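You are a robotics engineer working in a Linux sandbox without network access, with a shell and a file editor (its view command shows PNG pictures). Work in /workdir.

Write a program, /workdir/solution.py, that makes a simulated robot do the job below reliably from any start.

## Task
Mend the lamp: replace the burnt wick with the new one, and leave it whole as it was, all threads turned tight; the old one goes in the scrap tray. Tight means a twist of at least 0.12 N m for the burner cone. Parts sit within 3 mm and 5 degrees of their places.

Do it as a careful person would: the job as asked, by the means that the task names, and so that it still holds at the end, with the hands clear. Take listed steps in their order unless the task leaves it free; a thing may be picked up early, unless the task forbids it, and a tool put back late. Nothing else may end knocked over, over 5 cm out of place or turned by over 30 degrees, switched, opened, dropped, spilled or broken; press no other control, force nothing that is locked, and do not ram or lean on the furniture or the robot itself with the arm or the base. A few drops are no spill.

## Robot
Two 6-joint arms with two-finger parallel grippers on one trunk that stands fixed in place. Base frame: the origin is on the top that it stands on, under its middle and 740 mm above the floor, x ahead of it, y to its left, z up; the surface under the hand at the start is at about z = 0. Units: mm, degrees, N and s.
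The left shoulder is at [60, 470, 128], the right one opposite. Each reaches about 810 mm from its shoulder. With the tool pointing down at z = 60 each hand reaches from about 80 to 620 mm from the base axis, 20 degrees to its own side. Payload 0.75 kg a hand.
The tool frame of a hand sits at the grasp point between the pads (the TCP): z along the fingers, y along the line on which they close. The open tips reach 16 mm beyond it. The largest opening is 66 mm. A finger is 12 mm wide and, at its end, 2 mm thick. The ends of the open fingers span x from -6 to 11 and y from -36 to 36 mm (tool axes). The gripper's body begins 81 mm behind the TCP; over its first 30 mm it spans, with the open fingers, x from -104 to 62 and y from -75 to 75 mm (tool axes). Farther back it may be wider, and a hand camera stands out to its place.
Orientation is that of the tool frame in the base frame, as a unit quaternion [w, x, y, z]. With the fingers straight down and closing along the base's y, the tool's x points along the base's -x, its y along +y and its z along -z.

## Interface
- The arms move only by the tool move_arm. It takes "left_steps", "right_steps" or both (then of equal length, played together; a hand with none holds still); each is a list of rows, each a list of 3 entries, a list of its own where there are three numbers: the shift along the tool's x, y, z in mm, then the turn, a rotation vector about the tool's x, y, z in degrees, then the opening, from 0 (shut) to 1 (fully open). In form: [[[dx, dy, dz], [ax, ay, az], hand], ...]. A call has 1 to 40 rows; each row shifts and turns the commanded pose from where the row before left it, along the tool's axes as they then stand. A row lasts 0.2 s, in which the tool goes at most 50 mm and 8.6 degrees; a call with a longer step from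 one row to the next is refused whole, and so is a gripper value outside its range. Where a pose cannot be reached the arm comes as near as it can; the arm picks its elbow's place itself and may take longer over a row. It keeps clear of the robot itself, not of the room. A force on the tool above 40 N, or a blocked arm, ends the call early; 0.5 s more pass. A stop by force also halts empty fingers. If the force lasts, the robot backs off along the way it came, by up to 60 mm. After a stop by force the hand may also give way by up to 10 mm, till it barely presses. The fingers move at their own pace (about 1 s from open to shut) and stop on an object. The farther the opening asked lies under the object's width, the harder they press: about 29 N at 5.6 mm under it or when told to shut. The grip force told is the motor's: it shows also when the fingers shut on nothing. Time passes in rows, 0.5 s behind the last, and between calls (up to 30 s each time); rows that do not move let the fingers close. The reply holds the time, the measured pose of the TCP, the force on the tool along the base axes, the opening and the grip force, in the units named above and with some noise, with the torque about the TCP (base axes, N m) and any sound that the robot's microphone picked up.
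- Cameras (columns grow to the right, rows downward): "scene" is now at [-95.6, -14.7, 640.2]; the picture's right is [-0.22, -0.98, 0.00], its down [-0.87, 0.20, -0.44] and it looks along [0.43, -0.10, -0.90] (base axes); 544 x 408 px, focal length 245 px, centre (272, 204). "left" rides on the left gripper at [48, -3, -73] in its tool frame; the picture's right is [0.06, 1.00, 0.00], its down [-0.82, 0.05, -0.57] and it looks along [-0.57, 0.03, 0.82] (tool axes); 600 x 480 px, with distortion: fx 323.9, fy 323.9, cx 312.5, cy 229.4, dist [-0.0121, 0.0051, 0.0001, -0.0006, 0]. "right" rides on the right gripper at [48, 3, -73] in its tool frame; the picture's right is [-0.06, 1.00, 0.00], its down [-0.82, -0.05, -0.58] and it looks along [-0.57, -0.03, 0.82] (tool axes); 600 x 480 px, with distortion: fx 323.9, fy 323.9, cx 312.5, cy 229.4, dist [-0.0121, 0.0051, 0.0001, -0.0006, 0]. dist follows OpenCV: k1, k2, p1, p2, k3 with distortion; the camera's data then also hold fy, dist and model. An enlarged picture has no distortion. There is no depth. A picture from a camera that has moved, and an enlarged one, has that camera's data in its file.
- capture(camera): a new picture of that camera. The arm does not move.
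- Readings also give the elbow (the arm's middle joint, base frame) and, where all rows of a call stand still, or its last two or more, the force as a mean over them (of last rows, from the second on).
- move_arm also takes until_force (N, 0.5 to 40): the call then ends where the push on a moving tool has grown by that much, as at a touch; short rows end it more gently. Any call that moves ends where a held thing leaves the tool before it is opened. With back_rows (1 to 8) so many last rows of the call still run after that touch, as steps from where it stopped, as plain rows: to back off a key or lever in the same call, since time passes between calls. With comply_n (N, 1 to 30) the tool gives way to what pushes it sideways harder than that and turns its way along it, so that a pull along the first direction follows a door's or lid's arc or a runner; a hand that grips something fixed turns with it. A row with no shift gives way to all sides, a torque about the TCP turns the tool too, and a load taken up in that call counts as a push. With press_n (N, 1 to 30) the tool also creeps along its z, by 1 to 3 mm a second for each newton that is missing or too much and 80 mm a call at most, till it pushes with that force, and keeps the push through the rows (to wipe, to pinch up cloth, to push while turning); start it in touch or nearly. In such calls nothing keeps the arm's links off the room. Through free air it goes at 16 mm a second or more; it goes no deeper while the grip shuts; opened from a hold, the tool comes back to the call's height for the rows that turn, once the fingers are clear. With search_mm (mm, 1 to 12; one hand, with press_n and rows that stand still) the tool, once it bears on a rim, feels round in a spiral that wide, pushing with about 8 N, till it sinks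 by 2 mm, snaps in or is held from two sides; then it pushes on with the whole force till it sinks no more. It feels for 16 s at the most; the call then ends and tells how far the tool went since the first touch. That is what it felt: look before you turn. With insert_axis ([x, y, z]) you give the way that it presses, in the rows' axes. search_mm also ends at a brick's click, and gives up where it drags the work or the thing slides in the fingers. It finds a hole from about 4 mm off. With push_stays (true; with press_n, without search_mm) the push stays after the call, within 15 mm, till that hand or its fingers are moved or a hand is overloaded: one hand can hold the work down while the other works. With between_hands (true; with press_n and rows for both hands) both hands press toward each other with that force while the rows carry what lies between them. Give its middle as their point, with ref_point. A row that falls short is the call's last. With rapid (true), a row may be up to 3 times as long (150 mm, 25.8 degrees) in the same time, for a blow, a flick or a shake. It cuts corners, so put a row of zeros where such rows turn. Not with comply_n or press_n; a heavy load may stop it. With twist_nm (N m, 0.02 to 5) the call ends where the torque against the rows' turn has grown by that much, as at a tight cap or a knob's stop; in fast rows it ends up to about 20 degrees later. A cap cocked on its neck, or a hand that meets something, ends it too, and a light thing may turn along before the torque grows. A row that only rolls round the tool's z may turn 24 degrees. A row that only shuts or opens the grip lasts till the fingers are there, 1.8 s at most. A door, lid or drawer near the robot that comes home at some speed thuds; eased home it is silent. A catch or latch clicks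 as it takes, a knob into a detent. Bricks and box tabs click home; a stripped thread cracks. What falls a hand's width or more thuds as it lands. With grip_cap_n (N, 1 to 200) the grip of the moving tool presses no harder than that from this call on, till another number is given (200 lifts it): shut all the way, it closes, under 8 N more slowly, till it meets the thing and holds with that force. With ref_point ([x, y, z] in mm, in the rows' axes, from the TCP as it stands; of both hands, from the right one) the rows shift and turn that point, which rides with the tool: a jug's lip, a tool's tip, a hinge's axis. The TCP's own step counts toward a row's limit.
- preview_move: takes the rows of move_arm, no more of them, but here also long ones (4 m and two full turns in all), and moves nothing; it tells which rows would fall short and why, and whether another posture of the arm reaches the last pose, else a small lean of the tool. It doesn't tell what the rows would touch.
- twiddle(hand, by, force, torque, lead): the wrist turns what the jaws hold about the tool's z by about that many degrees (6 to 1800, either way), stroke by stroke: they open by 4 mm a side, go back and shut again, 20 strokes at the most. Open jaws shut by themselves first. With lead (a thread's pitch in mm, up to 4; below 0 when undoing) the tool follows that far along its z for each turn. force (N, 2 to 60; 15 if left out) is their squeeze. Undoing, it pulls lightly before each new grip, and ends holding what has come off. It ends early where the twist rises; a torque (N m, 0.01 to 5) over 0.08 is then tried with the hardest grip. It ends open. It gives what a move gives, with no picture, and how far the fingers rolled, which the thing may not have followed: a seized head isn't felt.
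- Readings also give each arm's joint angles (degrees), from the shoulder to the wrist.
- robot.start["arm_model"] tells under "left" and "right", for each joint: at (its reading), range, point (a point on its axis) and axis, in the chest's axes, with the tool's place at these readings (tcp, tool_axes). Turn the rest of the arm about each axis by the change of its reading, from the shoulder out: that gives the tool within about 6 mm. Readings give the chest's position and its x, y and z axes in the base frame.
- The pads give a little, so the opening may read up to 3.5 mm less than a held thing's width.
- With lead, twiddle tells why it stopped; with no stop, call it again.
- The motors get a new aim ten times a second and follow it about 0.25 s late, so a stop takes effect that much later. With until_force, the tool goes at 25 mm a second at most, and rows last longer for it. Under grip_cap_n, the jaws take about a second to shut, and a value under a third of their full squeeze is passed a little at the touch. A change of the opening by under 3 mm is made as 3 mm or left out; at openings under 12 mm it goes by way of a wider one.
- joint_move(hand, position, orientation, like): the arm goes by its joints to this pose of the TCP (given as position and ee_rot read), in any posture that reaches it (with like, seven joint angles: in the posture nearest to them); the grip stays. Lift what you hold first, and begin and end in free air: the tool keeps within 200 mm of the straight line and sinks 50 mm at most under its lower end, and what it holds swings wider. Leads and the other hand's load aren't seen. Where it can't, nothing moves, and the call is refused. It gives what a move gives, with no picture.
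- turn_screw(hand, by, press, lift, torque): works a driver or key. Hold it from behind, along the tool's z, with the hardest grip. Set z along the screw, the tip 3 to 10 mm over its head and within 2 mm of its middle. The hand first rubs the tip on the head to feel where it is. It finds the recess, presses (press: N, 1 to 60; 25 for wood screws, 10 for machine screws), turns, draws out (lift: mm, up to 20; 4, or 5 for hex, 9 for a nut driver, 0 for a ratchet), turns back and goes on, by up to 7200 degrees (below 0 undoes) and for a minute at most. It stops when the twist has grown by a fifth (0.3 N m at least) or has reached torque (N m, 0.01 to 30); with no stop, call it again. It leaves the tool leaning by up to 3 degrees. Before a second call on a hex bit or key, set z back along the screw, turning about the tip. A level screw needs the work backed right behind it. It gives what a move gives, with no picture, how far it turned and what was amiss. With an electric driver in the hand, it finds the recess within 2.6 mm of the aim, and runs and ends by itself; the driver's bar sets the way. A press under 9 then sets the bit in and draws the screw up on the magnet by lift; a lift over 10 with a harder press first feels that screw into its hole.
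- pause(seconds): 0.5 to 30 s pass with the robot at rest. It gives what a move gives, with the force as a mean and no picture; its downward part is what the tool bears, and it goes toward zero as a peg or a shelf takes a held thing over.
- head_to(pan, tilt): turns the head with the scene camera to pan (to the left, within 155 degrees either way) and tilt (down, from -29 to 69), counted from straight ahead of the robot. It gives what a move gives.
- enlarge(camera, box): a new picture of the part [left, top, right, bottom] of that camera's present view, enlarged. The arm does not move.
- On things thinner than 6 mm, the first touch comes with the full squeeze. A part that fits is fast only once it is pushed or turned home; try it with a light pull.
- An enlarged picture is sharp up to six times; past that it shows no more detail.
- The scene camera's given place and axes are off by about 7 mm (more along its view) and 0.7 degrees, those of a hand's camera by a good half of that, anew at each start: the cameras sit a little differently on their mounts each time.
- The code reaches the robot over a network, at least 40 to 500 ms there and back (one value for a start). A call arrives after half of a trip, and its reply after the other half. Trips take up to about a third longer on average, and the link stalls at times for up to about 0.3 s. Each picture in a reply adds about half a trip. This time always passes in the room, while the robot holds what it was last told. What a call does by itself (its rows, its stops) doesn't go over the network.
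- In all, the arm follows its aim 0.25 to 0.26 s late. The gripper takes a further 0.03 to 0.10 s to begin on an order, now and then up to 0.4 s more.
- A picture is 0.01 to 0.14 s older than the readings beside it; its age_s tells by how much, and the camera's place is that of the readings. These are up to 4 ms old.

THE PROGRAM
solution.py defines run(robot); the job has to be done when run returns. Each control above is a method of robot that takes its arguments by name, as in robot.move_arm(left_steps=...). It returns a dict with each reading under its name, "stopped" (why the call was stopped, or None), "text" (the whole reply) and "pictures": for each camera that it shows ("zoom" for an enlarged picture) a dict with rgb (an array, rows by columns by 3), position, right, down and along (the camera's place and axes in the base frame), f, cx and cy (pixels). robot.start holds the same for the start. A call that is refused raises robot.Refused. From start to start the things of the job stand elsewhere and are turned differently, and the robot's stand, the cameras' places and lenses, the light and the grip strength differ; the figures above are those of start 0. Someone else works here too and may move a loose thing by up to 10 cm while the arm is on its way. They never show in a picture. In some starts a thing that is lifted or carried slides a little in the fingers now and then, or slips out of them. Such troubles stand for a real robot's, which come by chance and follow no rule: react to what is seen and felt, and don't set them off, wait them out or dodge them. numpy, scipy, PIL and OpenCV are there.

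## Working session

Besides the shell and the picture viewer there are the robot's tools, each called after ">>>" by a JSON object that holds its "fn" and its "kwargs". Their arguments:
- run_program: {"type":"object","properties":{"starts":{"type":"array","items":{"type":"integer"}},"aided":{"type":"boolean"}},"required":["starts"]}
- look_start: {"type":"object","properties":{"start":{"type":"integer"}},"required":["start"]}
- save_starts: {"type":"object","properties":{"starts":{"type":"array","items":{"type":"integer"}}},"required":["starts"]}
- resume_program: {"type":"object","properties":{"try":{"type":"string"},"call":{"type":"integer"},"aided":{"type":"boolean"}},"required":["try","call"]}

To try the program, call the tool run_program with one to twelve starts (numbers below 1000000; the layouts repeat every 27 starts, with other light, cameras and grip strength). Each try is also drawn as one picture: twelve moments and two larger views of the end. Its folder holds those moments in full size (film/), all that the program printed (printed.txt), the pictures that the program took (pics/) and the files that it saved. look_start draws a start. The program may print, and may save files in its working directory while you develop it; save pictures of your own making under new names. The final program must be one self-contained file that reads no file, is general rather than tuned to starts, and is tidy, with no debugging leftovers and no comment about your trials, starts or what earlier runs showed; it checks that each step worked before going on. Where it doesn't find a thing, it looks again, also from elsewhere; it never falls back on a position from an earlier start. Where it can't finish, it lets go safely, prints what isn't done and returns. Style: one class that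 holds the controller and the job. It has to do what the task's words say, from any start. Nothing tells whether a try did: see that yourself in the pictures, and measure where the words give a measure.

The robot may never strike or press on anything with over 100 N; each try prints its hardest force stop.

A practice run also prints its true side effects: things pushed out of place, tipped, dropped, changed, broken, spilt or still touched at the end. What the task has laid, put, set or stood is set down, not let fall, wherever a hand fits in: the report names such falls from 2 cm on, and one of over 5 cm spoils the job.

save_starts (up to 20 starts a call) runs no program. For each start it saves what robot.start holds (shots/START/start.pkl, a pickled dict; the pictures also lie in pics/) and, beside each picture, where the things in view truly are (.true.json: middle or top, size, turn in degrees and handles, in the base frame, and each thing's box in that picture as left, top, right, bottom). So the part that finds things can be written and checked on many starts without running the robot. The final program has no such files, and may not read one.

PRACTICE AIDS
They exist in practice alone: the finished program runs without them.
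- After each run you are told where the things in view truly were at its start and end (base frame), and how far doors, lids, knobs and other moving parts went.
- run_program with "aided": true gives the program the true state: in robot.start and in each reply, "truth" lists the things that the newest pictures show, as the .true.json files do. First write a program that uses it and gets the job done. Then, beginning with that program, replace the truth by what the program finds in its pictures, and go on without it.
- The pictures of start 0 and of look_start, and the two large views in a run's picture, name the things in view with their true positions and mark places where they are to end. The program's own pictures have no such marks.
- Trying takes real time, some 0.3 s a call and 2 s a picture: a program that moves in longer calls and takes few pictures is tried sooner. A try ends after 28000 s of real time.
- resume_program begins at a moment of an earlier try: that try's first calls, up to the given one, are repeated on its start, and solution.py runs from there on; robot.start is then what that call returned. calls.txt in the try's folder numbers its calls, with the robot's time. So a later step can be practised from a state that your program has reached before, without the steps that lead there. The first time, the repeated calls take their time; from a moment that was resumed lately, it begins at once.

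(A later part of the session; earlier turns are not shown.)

```bash
cd /workdir && ls && wc -l src/*.py && cat src/e_job.py
```

```text
__pycache__
an1.py
an10.py
an11.py
an12.py
an13.py
an2.py
an3.py
an4.py
an5.py
an6.py
an7.py
an8.py
an9.py
ba.py
build.py
c1.txt
c2.txt
cal
cmp.sh
core.py
core_sv.py
dbg.py
dev.py
e1.py
e2.py
e3.py
e4.py
ed.py
exp.py
exp2.py
exp3.py
exp_c.py
exp_d.py
exp_e.py
exp_h.py
exp_s.py
exp_t.py
f1.pkl
f1.py
f1.txt
f1_old.txt
f2.py
f2.txt
f2_old.txt
fake.py
fall.py
fall.sh
fin.py
final_029.py
final_033.py
final_035.py
final_037.py
forced.py
h1.py
h2.py
h3.py
k1.py
k2.py
kin.py
kin2.py
lg.sh
lib0.py
mkf.py
mont.py
moved.py
moved.sh
o1.py
o1.txt
o2.py
o2.txt
off0.pkl
off27.pkl
pics
pr.sh
prof.py
rec.py
replay.py
runs
shape.py
shots
sm.sh
snap.py
snapf.py
solution.py
src
src_016
src_017
src_023
src_024
src_025
src_026
src_028
src_031
src_032
src_033
src_035
src_037
src_old
src_wip
start0
sv.py
t1.py
t10.py
t11.py
t12.py
t13.py
t14.py
t15.py
t16.py
t17.py
t18.py
t19.py
t2.py
t20.py
t21.py
t22.py
t23.py
t24.py
t25.py
t26.py
t27.py
t28.py
t3.py
t4.py
t5.py
t6.py
t7.py
t8.py
t9.py
tab.py
v.png
vis0.py
  116 src/a_head.py
  200 src/b_motion.py
  394 src/c_vision.py
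  128 src/d_plan.py
  693 src/e_job.py
 1531 total
    # ----------------------------------------------------------------- finding

    def survey(self):
        """Views of the whole table, from the scene camera and from each free hand."""
        views = []
        for hand in HANDS:
            self.stow(hand)
        for hand in HANDS:
            if not self.held(hand):
                self.fingers(hand, FULL_OPENING)
                for inward in (35, 65, 90) if hand == "left" else (65, 90):
                    self.travel(hand, self.lookout(hand, inward))
                    views.append(self.snap(hand))
        return views + [self.snap("scene")]

    def stances(self, name, tilt=0):
        """The heights and axes in which a thing may rest on the table at a tilt."""
        if name in FACES:
            yaws = range(-140, -39, 10) if name == "leaflet" else range(0, 180, 12)
            return [(0, self.about(2, yaw)) for yaw in yaws]
        yaws = range(0, 360, 20) if tilt % 180 else [0]
        return [(self.foot_height(name, tilt), self.about(2, yaw) @ self.about(1, tilt)) for yaw in yaws]

    def foot_height(self, name, tilt):
        """How high the middle of a part's foot is when the part touches the ground at a tilt."""
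        r, z = self.bands(name)[0].reshape(-1, 2).T
        angle = np.radians(tilt)[..., None]
        return np.max(r * np.sin(angle) - z * np.cos(angle), axis=-1)

    def likely_poses(self, name, views, least, sure):
        """Where views may show a thing, the best first, and rather upright than lying."""
        found = self.search(views, name, self.stances(name), CELL.get(name, 120))
        if name in LYING and (not found or found[0][0] < sure):
            found += self.search(views, name, self.stances(name, LYING[name]), 160)
        found.sort(key=lambda each: -each[0] - 0.12 * each[1][1][2, 2])
        return [pose for score, pose in found if score > least and self.has_room(name, pose)]

    def has_room(self, name, pose):
        """Whether a thing can be at a pose; a part is never inside something else."""
        return name not in PARTS or self.room(self.middle(name, pose) + 10 * UP) > -15

    def find(self, name, views):
        """Seek a thing in views and keep its pose; tell whether it was found."""
        poses = self.likely_poses(name, views, 0.6, 0.8)
        if poses:
            self.put(name, *poses[0], sigma=(25, 25, 0.1, 0.05, 0.05, 5))
            for view in sorted(views, key=lambda view: self.off_centre(view, poses[0][0] + 50 * UP)):
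                self.measure(view, name, 6 + view.focal[0] * self.wobble(view), loose=(0,) * 6, least=0.45)
        return bool(poses)

    def find_fallen(self, name, views):
        """Like find, for a part that may have fallen: the likeliest spots are looked at from close by."""
        tried = []
        for pose in self.likely_poses(name, views, 0.5, np.inf):
            if len(tried) < 6 and all(np.linalg.norm(self.middle(name, pose) - spot) > 35 for spot in tried):
                tried.append(self.middle(name, pose))
                self.put(name, *pose)
                if self.examine(name):
                    return True
                self.things.pop(name, None)
        return False

    def off_centre(self, view, point):
        """The angle between a camera's line of sight and a point."""
        eye, axes = self.eye(view)
        return np.arccos((point - eye) @ axes[:, 2] / np.linalg.norm(point - eye))

    def look_around(self, names, fallen=False):
        """Find things, looking again from other places if one does not show."""
        views, reaches = self.survey(), [400, 320]
        for name in names:
            while not (self.find_fallen if fallen else self.find)(name, views):
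                if not reaches:
                    if name in BYSTANDERS:
                        break
                    raise RuntimeError(f"the {name} is nowhere to be seen")
                reach = reaches.pop()
                for hand in HANDS:
                    self.stow(hand)
                for hand in HANDS:
                    if not self.held(hand):
                        for inward in (50, 85):
                            self.travel(hand, self.lookout(hand, inward, reach, 320))
                            views.append(self.snap(hand))
                        self.stow(hand)

    def check_load(self, hand):
        """See how a hand holds its load, which may have slid in the fingers, and return the view."""
        view = self.snap(hand)
        if not self.measure(view, self.held(hand), 25, loose=(3, 0, 6, 0, 3, 0)):
            self.measure(view, self.held(hand), 50, loose=(3, 0, 15, 0, 3, 0), least=0.35)
        return view

    def sight(self, hand, name, radius=25):
        """Measure a thing with a hand's camera and return the view.

        The cone looks much alike whichever way it rests, so it takes a good match to count as upright.
        """
        view, lies = self.snap(hand), self.lies(name)
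        least = 0.45 if name == "cone" and not lies else 0.23
        if not self.measure(view, name, radius, (15, 15, 0, 0, 0, 10 * lies), least):
            raise LookupError(name, "is not where it was")
        return view

    def pinpoint(self, hand, name):
        """Like sight, for the lamp or the tray, which a hand may see some way off from where other cameras did."""
        view, slot, merits = self.snap(hand), self.slot[name][:2], {}
        believed, loose = self.state[slot], (15, 15, 0, 0, 0, 10 * (name == "tray"))
        for shift in product(range(-44, 45, 22), repeat=2):
            self.state[slot] = believed + shift
            found = self.best_fit(view, name, 24, loose)
            if found and found.merit > 0.29:
                merits[shift] = found.merit + 0.02 * (shift == (0, 0))
        shift = max(merits, key=merits.get, default=(0, 0))
        self.state[slot] = believed + shift
        self.doubt(name, shift)
        if not merits or not self.measure(view, name, 24, loose):
            raise LookupError(name, "is not where it was")
        return view

    def study_load(self, hand, point, axes):
        """Check the load at a tool pose beside this one, where the bare table is behind it."""
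        foot = self.local_pose(self.held(hand))[0]
        sight = axes @ (foot - self.mount[hand][0])
        shifts = np.vstack([self.about(2, np.arange(0, 360, 20)) @ (radius, 0, 0) for radius in (80, 130)])
        points, feet = point + shifts, point + shifts + axes @ foot
        behind = feet + np.multiply.outer(np.linspace(0, 1, 7), sight * feet[0, 2] / -sight[2])[:, None]
        crowded = np.maximum(np.linspace(45, 75, 7)[:, None] - self.room(behind), 0)
        costs = 0.1 * crowded.mean(0) + 0.2 * crowded.max(0) + 0.01 * np.linalg.norm(shifts, axis=1)
        costs += self.brink(feet)
        cost, index = self.choose(hand, points, np.array([axes] * len(points)), (0,), self.width(hand), (), costs)
        self.go(hand, points[index] if cost < np.inf else point, axes)
        self.check_load(hand)

    def face(self, hand, name):
        """Go to where a thing is in plain view of a hand's camera; tell whether the hand reaches.

        The shade hides the lamp from above, so with it the lamp is looked at from the side.
        """
        back, height = 15, 190 if name == "tray" else self.top(name) + (90 if name == "lamp" else 45)
        if name == "lamp" and "shade" in (self.held(hand), *self.on_lamp):
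            back, height = 210, 250
        heading, lean, farther = self.choices(range(0, 360, 15), (0, -15, 15, -30, 30), (0, 50, 100))
        axes = self.pointing_down(heading, lean)
        points = self.middle(name) + axes @ (back, 0, -height) - farther[:, None] * axes[..., 2]
        cost, index = self.choose(hand, points, axes, (0,), self.width(hand), (), 0.1 * (np.abs(lean) + farther))
        if cost < np.inf:
            self.go(hand, points[index], axes[index])
        return cost < np.inf

    def examine(self, name):
        """Look from close by for a part, and at which way it stands or lies; tell whether it is there."""
        middle, reach = self.middle(name), self.top(name) / 2 + 30
        hands = sorted(HANDS, key=lambda hand: np.linalg.norm(middle - self.shoulder[hand]))
        hand = next((hand for hand in hands if not self.held(hand) and self.face(hand, name)), None)
        if not hand:
            return False
        view, area, found = self.snap(hand), [(at - reach, at + reach) for at in middle[:2]], []
        for tilt in (0, LYING[name], *CONE_TILTS * (name == "cone")):
            found += self.search([view], name, self.stances(name, tilt), reach / (2 if tilt % 180 else 3), area)
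        least = 0.3 if name == "chimney" else 0.42
        found = [(score - 0.001 * np.linalg.norm(self.middle(name, pose) - middle), pose)
                 for score, pose in found if score > least and self.has_room(name, pose)]
        if not found:
            return False
        self.put(name, *max(found, key=lambda each: each[0])[1], sigma=(10, 10, 0.1, 0.05, 0.05, 5))
        return self.measure(view, name, 10, loose=(0,) * 6)

    def sits(self, view, name):
        """Whether a view shows a part upright in its seat; if it is there at all, it counts as on the lamp."""
        others = self.parts_but(name)
        radius, slack, least = (16, 3.5, 0.35) if name == "shade" else (12, 1.5, 0.23)
        self.stack(others)
        self.put(name, *self.seat_pose(name))
        self.measure(view, "lamp", 40)
        self.put(name, *self.seat_pose(name), sigma=(0,) * 6)
        found = self.best_fit(view, name, radius, (slack,) * 5 + (0,))
        del self.things[name]
        if not found or found.merit < least:
            return False
        self.stack(others + [name])
        return np.linalg.norm(found.state[self.slot[name]][3:5]) < PARTS[name].tilt

    def inspect_seat(self, hand, name):
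        """Like sits, from a place with a plain view of the lamp and clear of the part if it is there."""
        self.stack(self.parts_but(name) + [name])
        self.face(hand, "lamp")
        return self.sits(self.snap(hand), name)

    def in_tray(self, hand, name):
        """Whether a hand's camera, brought over the tray, shows a part in it.

        The tray's dark walls look somewhat like the burnt wick, so near them a better match is needed.
        """
        if not self.face(hand, "tray"):
            return False
        view = self.pinpoint(hand, "tray")
        stances = self.stances(name, LYING[name]) + self.stances(name)
        area = [(middle - 60, middle + 60) for middle in self.where("tray")[:2]]
        for score, pose in self.search([view], name, [(z + TRAY_FLOOR, axes) for z, axes in stances], 120, area):
            inside = -self.distance("tray", self.middle(name, pose))
            if inside > 3 and score > (0.42 if inside > 18 else 0.55):
                return True
        return False

    def middle(self, name, pose=None):
        """The spot of the table under the middle of a thing."""
        point, axes = pose or self.pose(name)
        return (point + (self.top(name) / 2 if name in PARTS else 0) * axes[:, 2]) * (1, 1, 0)

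    def lies(self, name):
        return self.pose(name)[1][2, 2] < 0.7

    # ---------------------------------------------------------------- handling

    def stack(self, parts):
        """Record which parts are on the lamp; they are seen as one thing with it."""
        self.on_lamp = parts
        self.shapes["lamp"] = PROFILES["lamp"] + [[(r, z + PARTS[name].seat, surface) for r, z, surface in line]
                                                  for name in parts for line in PROFILES[name]]

    def parts_but(self, name):
        return [other for other in self.on_lamp if other != name]

    def top(self, name):
        return self.bands(name)[0][:, 1::2].max()

    def top_without(self, name):
        """Height of the lamp without one of its parts."""
        return max([134] + [PARTS[other].seat + self.top(other) for other in self.parts_but(name)])

    def seat_pose(self, name):
        return self.where("lamp") + PARTS[name].seat * UP, np.eye(3)

    def part_pose(self, name):
        return self.seat_pose(name) if name in self.on_lamp else self.pose(name)

    def grasp_point(self, name, axes, pose=None):
        """Where the grasp point of a tool with these axes has to be to grip a part."""
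        point, own_axes = pose or self.part_pose(name)
        if name == "cone" and point[2] > 100:
            return point - (TURNING_HEIGHT - point[2]) * axes[..., 2]
        return point + PARTS[name].grip * own_axes[:, 2] - axes @ (2, 0, 14 if own_axes[2, 2] < 0.7 else 10)

    @staticmethod
    def can_stand(name, upward):
        """Whether a part can be stood on the table while its axis has this direction in the tool frame."""
        return upward[2] < -0.4 and PARTS[name].grip + min(upward @ (x, 0, -93) for x in (-106, 60)) > 8

    def plan_grasp(self, hand, name, lean, pose=None):
        """The best grasp of a part at a pose, or else in its seat, with the fingers at an angle to its axis."""
        point, own_axes = pose or self.seat_pose(name)
        support = name if pose else "lamp"
        axes = own_axes @ self.pointing_down(np.arange(0, 360, 15), lean)
        slant = np.degrees(np.arccos(-axes[:, 2, 2].clip(-1, 1)))
        costs = 0.03 * (abs(lean) + slant) + 30 * (not self.can_stand(name, own_axes[:, 2] @ axes[0]))
        costs[(np.abs(axes[:, 2, 1]) > 0.05) | (slant > (1 if (name, support) == ("cone", "lamp") else 53))] = np.inf
        points = self.grasp_point(name, axes, (point, own_axes))
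        top = max(point[2] + self.top(name) * own_axes[2, 2], self.top_without(name) * (support == "lamp"))
        hover = max(top + 33 - points[0, 2], 40)
        lift = max(hover, (self.top_without(name) + 12 - point[2]) * (support == "lamp"))
< truncated lines 403-538 >
... """Lay the held wick in the tray, slanting so that it comes to lie; tell whether the hand reaches."""
        yaw, spin, tilt = self.choices(range(0, 360, 15), (0, 180), (30, 38, 70, LYING[name]))
        axes = self.about(2, yaw) @ self.about(1, tilt) @ self.about(2, spin)
        offsets = self.about(2, yaw) @ (-22, 0, TRAY_FLOOR) + np.outer(self.foot_height(name, tilt), UP)
        for looked in (False, True):
            points, tool_axes = self.tool_for(hand, self.where("tray") + offsets, axes)
            costs = 0.1 * np.maximum(38 - tilt, 0) + 100 * np.maximum(tool_axes[:, 2, 2] + 0.7, 0)
            cost, index = self.choose(hand, points, tool_axes, (0, 60), 30, ("table", "tray"), costs)
            if cost > 8 + 2 * looked:
                return False
            if not looked:
                self.face(hand, "tray")
                self.check_load(hand)
                self.pinpoint(hand, "tray")
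        self.go(hand, points[index] + 60 * UP, tool_axes[index])
        self.set_down(hand, self.where("tray") + offsets[index], axes[index])
        del self.things[name]
        if not self.in_tray(hand, name):
            raise LookupError(name, "does not show in the tray")
        return True

    def plan_seating(self, hand, name, above):
        """How to turn the held part so that the hand can lower it onto the lamp; None if it cannot."""
        if hand != self.lamp_hand or self.local_pose(name)[1][2, 2] > (-0.995 if name == "cone" else -0.85):
            return None
        spins = self.about(2, np.arange(0, 360, 10))
        points, axes = self.tool_for(hand, self.seat_pose(name)[0], spins)
        costs = 0.0
        if name == "cone":
            costs = 0.1 * np.abs(self.joints_for(hand, points, axes)[:, 5] - self.stroke_range(hand)[0])
        cost, index = self.choose(hand, points, axes, (0, above), PARTS[name].width + 20, ("lamp",), costs)
        return spins[index] if cost < np.inf else None

    def fit_on(self, hand, name):
        """Put the held part in its seat and check it there; tell whether this grip will do."""
        part = PARTS[name]
        above = self.top_without(name) + 12 - part.seat
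        for attempt in range(7):
            spin = self.plan_seating(hand, name, above)
            if spin is not None:
                if name == "shade":
                    self.face(hand, "lamp")
                    self.pinpoint(hand, "lamp")
                else:
                    self.study_load(hand, *self.tool_for(hand, self.seat_pose(name)[0] + (above + 10) * UP, spin))
                spin = self.plan_seating(hand, name, above)
            if spin is None:
                return False
            if self.seat(hand, name, spin, above, attempt):
                break
        else:
            return False
        if name == "cone":
            self.screw_on(hand)
        self.release(hand, name, max(self.top_without(name), part.seat + self.top(name)) + 40 - self.tool(hand)[0][2])
        self.doubt("lamp", (1, 1))
        upright = name != "shade" and self.sits(self.snap(hand), name)
        if name not in self.on_lamp:
            upright = self.inspect_seat(hand, name)
        if not upright:
            raise LookupError(name, "does not sit as it should")
        return True

    def seat(self, hand, name, spin, above, attempt):
        """Lower the held part toward its seat from so far above; tell whether it went in, else lift it again.

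        Each further attempt aims a little more to one side, in case the part has met the rim.
        """
        part, rest = PARTS[name], THREAD_LENGTH * (name == "cone")
        aside = self.about(2, 137 * attempt) @ (0.9 * np.sqrt(attempt), 0, 0)

        def pose(height):
            return self.tool_for(hand, self.seat_pose(name)[0] + aside + height * UP, spin)

        tip = self.local_pose(name)[0]
        self.go(hand, *pose(above))
        if name == "shade":
            self.check_load(hand)
        else:
            self.sight(hand, "lamp", 50)
        self.move(hand, *pose(above), step=8, within=1.5, tip=tip)
        self.move(hand, *pose(rest + part.entry + 8), step=8, within=1.0, tip=tip)
        if name == "shade":
            self.measure(self.check_load(hand), "lamp", 30, loose=(3, 3, 0, 0, 0, 0))
        else:
            self.sight(hand, "lamp", 20)
        self.move(hand, *pose(rest + part.entry + 3), step=8, within=0.7, tip=tip)
        if self.feel_down(hand, *pose(rest), 5 if name == "cone" else 8) < part.gap * (1 + 0.1 * attempt):
            return True
        self.relax(hand)
        self.move(hand, *pose(above), step=6)
        return False

    # -------------------------------------------------------------- the thread

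    def cone_joints(self, hand, height, spin):
        """Joint readings for gripping the cone, so far above its seat, with the wrist at an angle."""
        point = self.where("lamp") + (TURNING_HEIGHT + height) * UP
        heading = np.degrees(np.arctan2(*(point - self.shoulder[hand])[1::-1]))
        joints = self.joints_for(hand, point, self.pointing_down(heading))
        return joints + np.multiply.outer(spin - joints[5], np.eye(6)[5])

    def stroke_range(self, hand):
        """The widest range through which the wrist can turn over the lamp without meeting anything."""
        spins = np.arange(-150, 151, 10)
        free = self.clearance(hand, self.cone_joints(hand, 0, spins), 50, ("lamp",)) > 3
        runs = np.split(spins, np.flatnonzero(np.diff(free)) + 1)[int(not free[0])::2]
        if not runs:
            raise RuntimeError("there is no room to turn the cone")
        return max(runs, key=len)[[0, -1]]

    def turn(self, hand, by, press, pace, **options):
        """Turn the gripped cone along its thread, pressing the lamp down so that it does not turn too.

        Tells how far the wrist went, whether all the way, the twist at the end and how far the hand sank.
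        """
        start, (point, axes) = self.joints[hand], self.tool(hand)
        change = self.joints_for(hand, point - THREAD_PITCH * by / 360 * UP, axes) - start + by * np.eye(6)[5]
        lead = self.push_lead(hand, -press * UP)
        self.play(hand, np.array([start + lead] * 2))
        count = int(abs(by) / pace) + 1
        done = self.play(hand, start + lead + np.outer(np.r_[1:count + 1, count, count] / count, change), **options)
        twist = self.reading[hand + "_ft_torque"][2]
        self.relax(hand)
        self.state[self.slot["lamp"][:2]] += (self.tool(hand)[0] - point)[:2]
        self.doubt("lamp", (1, 1))
        return SimpleNamespace(angle=abs(self.joints[hand][5] - start[5]), done=done, twist=twist,
                               slide=point[2] - self.tool(hand)[0][2])

    def regrip(self, hand, height, spin):
        """Let the cone go, turn the wrist back well above it and grip it again."""
        self.release(hand, "cone", 30)
        self.follow(hand, self.through([self.joints[hand], self.cone_joints(hand, height + 30, spin)]))
        self.sight(hand, "lamp", 60)
        self.fingers(hand, 56)
        self.move(hand, *self.tool(hand, self.cone_joints(hand, height + 25, spin)), step=6)
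        self.move(hand, *self.tool(hand, self.cone_joints(hand, height, spin)), step=6, within=1.2)
        self.squeeze(hand, "cone")

    def unscrew(self, grasp):
        """Grip the cone, turn it off its thread and lift it a little; tell how far above its seat it is.

        It is loosened in short strokes, for the fingers slide down toward the lamp's spokes while it is tight.
        """
        hand, needed = grasp.hand, THREAD_ANGLE + 90
        low, high = self.stroke_range(hand)
        grasp.axes = self.tool(hand, self.cone_joints(hand, 0, high))[1]
        self.close_on("cone", grasp)
        turned, tight = 0.0, True
        while turned < 4 * THREAD_ANGLE:
            if tight:
                stroke = self.turn(hand, -40, 6, 4)
                tight = stroke.slide > 3 and turned < 60
            else:
                stroke = self.turn(hand, max(low - self.joints[hand][5], turned - needed), 3, 8)
            turned += stroke.angle
            if turned > needed - 10:
                point, grasp.axes = self.tool(hand)
                self.rise(hand, 10, step=5)
                lamp = self.best_fit(self.snap(hand), "lamp", 25, (3, 3, 10, 0, 0, 0))
                if not lamp or self.pose("lamp", lamp.state)[0][2] < 4:
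                    return THREAD_LENGTH + self.tool(hand)[0][2] - point[2]
                self.move(hand, point, step=3)
                self.relax(hand)
                needed += high - low
            self.regrip(hand, 0, high)
        raise RuntimeError("the cone does not come off its thread")

    def screw_on(self, hand):
        """Turn the cone down its thread till it meets its seat, then tighten it."""
        low, high = self.stroke_range(hand)
        turned = 0.0
        del self.things["cone"]
        self.stack(self.on_lamp + ["cone"])
        while turned < 2.5 * THREAD_ANGLE:
            self.regrip(hand, max(THREAD_LENGTH - THREAD_PITCH * turned / 360, 0), low)
            stroke = self.turn(hand, max(high - 20 - self.joints[hand][5], 10), 3, 6, twist_nm=0.1)
            turned += stroke.angle
            if not stroke.done and any(self.turn(hand, by, 5, 2).twist > TIGHT_TWIST for by in (10, 8, 8, 8)):
                if turned < 0.7 * THREAD_ANGLE:
                    raise LookupError("cone", "has jammed on its thread")
                return
        raise LookupError("cone", "does not get tight")

    # ----------------------------------------------------------------- the job

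    def bring(self, name, place):
        """Take a part to the table, the tray or the lamp, by way of the table if it must change hands."""
        wanted, missing, mishaps = self.lamp_hand, [], []
        for _ in range(20):
            try:
                while missing:
                    self.recover(missing[-1])
                    missing.pop()
                if name not in self.things and name not in self.on_lamp:
                    if place == "tray" and any(self.in_tray(hand, name) for hand in HANDS):
                        return
                    self.look_around([name], name in LYING)
                hand = self.things[name].hand if name in self.things else None
                if not hand:
                    grasp = self.best_grasp(name, wanted)
                    if grasp.cost == np.inf:
                        self.make_room(name, wanted)
                        continue
                    hand = self.pick(name, grasp)
                if place == "table":
                    return self.park(hand, name, wanted)
                if self.scrap(hand, name) if place == "tray" else self.fit_on(hand, name):
                    return
                if place == "tray":
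                    wanted = HANDS[hand == "left"]
                self.park(hand, name, wanted)
            except LookupError as mishap:
                print("The", *mishap.args)
                missing.append(mishap.args[0])
                mishaps.append(mishap.args)
                if mishaps.count(mishap.args) == 3:
                    break
        raise RuntimeError(f"the {name} could not be brought to the {place}")

    def make_room(self, name, wanted):
        """Move aside a part on the table that keeps the hands from another one."""
        for other in sorted(self.things.keys() & PARTS.keys() - {name}):
            thing = self.things.pop(other)
            helps = self.best_grasp(name, wanted).cost < np.inf
            self.things[other] = thing
            if helps and self.best_grasp(other, self.lamp_hand).cost < np.inf:
                return self.bring(other, "table")
        raise LookupError(name, "seems to be where no hand can get at it")

    def back_off(self):
        """Free the fingers of what they have not taken hold of, and draw low hands straight up."""
        for hand in HANDS:
            if not self.held(hand):
                self.fingers(hand, self.width(hand) + 20)
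            point, axes = self.tool(hand)
            heights = [height for height in (30, 60, 90, 140) if point[2] + height < 330
                       and self.within_range(self.joints_for(hand, point + height * UP, axes))]
            if heights:
                self.rise(hand, heights[-1])

    def recover(self, name):
        """After a mishap, find the lamp or the tray again, or see whether a lost part is in its seat."""
        self.back_off()
        if name == "tray":
            return self.look_around([name])
        if name == "lamp" or name in self.on_lamp:
            self.look_around(["lamp"])
            if self.held(self.lamp_hand) and self.face(self.lamp_hand, "lamp"):
                self.pinpoint(self.lamp_hand, "lamp")
            return
        self.things.pop(name, None)
        if all(PARTS[other].seat <= PARTS[name].seat for other in self.on_lamp):
            self.fingers(self.lamp_hand, FULL_OPENING)
            self.inspect_seat(self.lamp_hand, name)

    def prepare(self):
        """Learn how the hands' cameras sit, find everything and choose the hand that works on the lamp."""
        self.stack(["burnt wick", "cone", "chimney", "shade"])
        for hand in HANDS:
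            if not self.measure(self.view_of(hand, self.robot.start["pictures"][hand]), "fingers", 40):
                self.travel(hand, self.lookout(hand, 35))
                self.measure(self.snap(hand), "fingers", 40)
        self.look_around(["lamp", "leaflet", "tray", "block", "new wick"])
        self.lamp_hand = min(HANDS, key=lambda hand: np.linalg.norm(self.where("lamp") - self.shoulder[hand]))

    def withdraw(self):
        """Set down what the hands still hold and draw them back."""
        self.back_off()
        for hand in HANDS:
            if self.held(hand):
                self.park(hand, self.held(hand), hand)
        for hand in HANDS:
            self.stow(hand)

    def attempt(self, action, *arguments):
        """Do a piece of the job and tell whether it worked."""
        try:
            action(*arguments)
        except (RuntimeError, LookupError, ValueError, self.robot.Refused) as trouble:
            print("Trouble:", *trouble.args)
            return False
        return True

    def mend(self):
        """Do the steps in order. Only a burnt wick that is lost on its way to the tray does not stop the rest."""
        undone = list(STEPS)
        for name, place in STEPS if self.attempt(self.prepare) else ():
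            if self.attempt(self.bring, name, place):
                undone.remove((name, place))
            elif place != "tray" or name in self.on_lamp or not self.attempt(self.withdraw):
                break
        self.attempt(self.withdraw)
        if undone:
            print("Not done:", ", ".join(f"{name} to the {place}" for name, place in undone))
        else:
            print("The lamp is mended and the burnt wick is in the tray.")
```

```bash
cd /workdir && sed -n 255,400p src/e_job.py
```

```text
        slant = np.degrees(np.arccos(-axes[:, 2, 2].clip(-1, 1)))
        costs = 0.03 * (abs(lean) + slant) + 30 * (not self.can_stand(name, own_axes[:, 2] @ axes[0]))
        costs[(np.abs(axes[:, 2, 1]) > 0.05) | (slant > (1 if (name, support) == ("cone", "lamp") else 53))] = np.inf
        points = self.grasp_point(name, axes, (point, own_axes))
        top = max(point[2] + self.top(name) * own_axes[2, 2], self.top_without(name) * (support == "lamp"))
        hover = max(top + 33 - points[0, 2], 40)
        lift = max(hover, (self.top_without(name) + 12 - point[2]) * (support == "lamp"))
        opening = PARTS[name].width + 24
        cost, index = self.choose(hand, points, axes, (0, hover, lift), opening, (support, "table"), costs)
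        return SimpleNamespace(cost=cost, hand=hand, axes=axes[index], hover=hover, lift=lift, support=support)

    def best_grasp(self, name, wanted):
        """The best grasp by either hand; one after which the part must be set down and gripped anew costs more."""
        pose, grasps = None if name in self.on_lamp else self.pose(name), []
        for hand, lean in product(HANDS if pose else [self.lamp_hand], LEANS):
            grasp = self.plan_grasp(hand, name, lean, pose)
            if hand != wanted:
                grasp.cost += REGRIP_COST
            elif pose and name != "burnt wick" and grasp.cost < np.inf:
                grasp.cost += min(self.plan_grasp(hand, name, lean).cost if abs(lean) <= 30 else np.inf, REGRIP_COST)
            grasps.append(grasp)
        return min(grasps, key=lambda grasp: grasp.cost)

    def close_on(self, name, grasp):
        """Look at a part from above, go down round it and shut the fingers."""
        hand, axes, part = grasp.hand, grasp.axes, PARTS[name]
        self.fingers(hand, FULL_OPENING)
        self.go(hand, self.grasp_point(name, axes) + grasp.hover * UP, axes)
        self.sight(hand, grasp.support, 70)
        self.move(hand, self.grasp_point(name, axes) + grasp.hover * UP, axes, within=2)
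        self.sight(hand, grasp.support)
        self.fingers(hand, part.width + 24)
        self.move(hand, self.grasp_point(name, axes), axes, step=8, within=1.2)
        self.measure(self.snap(hand), grasp.support, 12)
        self.squeeze(hand, name)

    def squeeze(self, hand, name):
        self.relax(hand)
        if abs(self.fingers(hand, 0, grip_cap_n=PARTS[name].squeeze) - PARTS[name].width + 1) > 4.5:
            raise LookupError(name, "has been missed by the fingers")

    def pick(self, name, grasp):
        """Take a part up and tell which hand holds it."""
        hand, raised = grasp.hand, 0.0
        if name == "cone" and name in self.on_lamp:
            raised = self.unscrew(grasp)
        else:
            self.close_on(name, grasp)
        (point, axes), (tool_point, tool_axes) = self.part_pose(name), self.tool(hand)
        self.taken_from[name].append(point)
        point = point + raised * UP
        grip = (point + PARTS[name].grip * axes[:, 2] - tool_point) @ tool_axes * (1, 0, 1)
        along = axes[:, 2] @ tool_axes
        axes = self.about(1, np.degrees(np.arctan2(along[0], along[2])))
        self.put(name, grip - PARTS[name].grip * axes[:, 2], axes, hand, sigma=(0.8, 0.2, 1.5, 0.3, 0.5, 0))
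        self.stack(self.parts_but(name))
        self.doubt("lamp", (1, 1))
        self.move(hand, tool_point + (grasp.lift - raised) * UP, grasp.axes, step=10)
        return hand

    def tool_for(self, hand, foot, axes):
        """Tool poses at which the held part has its foot and axes so."""
        point, own_axes = self.local_pose(self.held(hand))
        tool_axes = axes @ own_axes.T
        return foot - tool_axes @ point, tool_axes

    def release(self, hand, name, rise):
        """Open the fingers on a part, a little higher up if they are caught, and draw the hand up."""
        width = PARTS[name].width
        self.relax(hand)
        self.things.pop(self.held(hand), None)
        for _ in range(4):
            if self.fingers(hand, width + 16) > width + 10:
                break
            self.fingers(hand, width + 1)
            self.rise(hand, 4, step=2)
        self.rise(hand, rise, step=8)
        self.fingers(hand, FULL_OPENING)

    def free_spots(self, name, hands, wanted_room):
        """Spots on the table for a part, and what speaks against each; putting it back where it was gains nothing."""
        spots = np.array([(x, y, 0.0) for x in range(20, 381, 20) for y in range(-340, 341, 20)])
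        room = self.room(spots + 10 * UP) - self.bands(name)[0][:, 0::2].max()
        costs = 0.1 * np.maximum(wanted_room - room, 0) + 0.003 * np.linalg.norm(spots - self.where("lamp"), axis=1)
        costs += self.brink(spots)
        for other in self.things.keys() & {"lamp", "tray", "burnt wick", "new wick", "cone"} - {name}:
            needed = 170 if name == "chimney" or other == "lamp" else 110
            costs += 0.04 * np.maximum(needed - np.linalg.norm(spots - self.where(other), axis=1), 0)
        for point in self.taken_from[name]:
            costs += 12 * (np.linalg.norm(spots[:, :2] - point[:2], axis=1) < 45)
        for hand in hands:
            costs += 0.02 * np.maximum(np.linalg.norm(spots[:, :2] - self.shoulder[hand][:2], axis=1) - 470, 0)
        best = [index for index in np.argsort(costs) if room[index] > 25][:60]
        return spots[best], costs[best]

    def set_down(self, hand, foot, axes):
        """Lower the held part till it rests at a pose, and let it go."""
        name = self.held(hand)
        point, tool_axes = self.tool_for(hand, foot, axes)
        self.move(hand, point + 10 * UP, tool_axes, step=10)
        self.feel_down(hand, point, tool_axes, 15)
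        point = np.r_[self.where(name)[:2], foot[2]]
        self.release(hand, name, 50)
        self.put(name, point, axes, sigma=(2, 2, 0.1, 0.05, 0.05, 0))

    def hindrance(self, name, taker, foot, axes):
        """How hard it would be to take up the held part, and those that go under it, if it rested at a pose."""
        held, state, covariance = self.things[name], self.state.copy(), self.covariance.copy()
        self.put(name, foot, axes)
        cost = 3 * (self.best_grasp(name, taker).cost - REGRIP_COST * (2 if self.lies(name) else 0.5))
        under = self.things.keys() & list(PARTS)[:list(PARTS).index(name)]
        blocked = any(self.best_grasp(other, self.lamp_hand).cost == np.inf for other in under)
        self.things[name], self.state, self.covariance = held, state, covariance
        return np.clip(cost, 0, 30) + 30 * blocked

    def park(self, hand, name, taker):
        """Stand the held part on a free spot where a hand can take it again.

        A part that is held crosswise is laid down instead, so that it can be gripped at a slant.
        """
        tilt = 0.0 if self.can_stand(name, self.local_pose(name)[1][:, 2]) else float(LYING.get(name, 0))
        spots, costs = self.free_spots(name, {hand, taker}, 130 if tilt else 60)
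        spot, yaw, spin = self.choices(range(len(spots)), range(0, 360, 20), (0, 180) if tilt else (0,))
        axes = self.about(2, yaw) @ self.about(1, tilt) @ self.about(2, spin)
        feet = spots[spot] + self.foot_height(name, tilt) * UP
        points, tool_axes = self.tool_for(hand, feet, axes)
        costs, tried = costs[spot], np.zeros(len(spot), bool)
        for _ in range(80):
            cost, index = self.choose(hand, points, tool_axes, (0, 45), PARTS[name].width + 24, ("table",), costs)
            if cost == np.inf:
                raise RuntimeError(f"there is no room to set the {name} down")
            if tried[index]:
                break
            alike = (np.linalg.norm(feet - feet[index], axis=1) < 25) & (axes[:, :, 2] @ axes[index, :, 2] > 0.99)
            costs[alike & ~tried] += self.hindrance(name, taker, feet[index], axes[index])
            tried |= alike
        self.go(hand, points[index] + 45 * UP, tool_axes[index])
        self.check_load(hand)
        self.set_down(hand, feet[index], axes[index])
        self.sight(hand, name)

    def scrap(self, hand, name):
        """Lay the held wick in the tray, slanting so that it comes to lie; tell whether the hand reaches."""
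        yaw, spin, tilt = self.choices(range(0, 360, 15), (0, 180), (30, 38, 70, LYING[name]))
        axes = self.about(2, yaw) @ self.about(1, tilt) @ self.about(2, spin)
        offsets = self.about(2, yaw) @ (-22, 0, TRAY_FLOOR) + np.outer(self.foot_height(name, tilt), UP)
```

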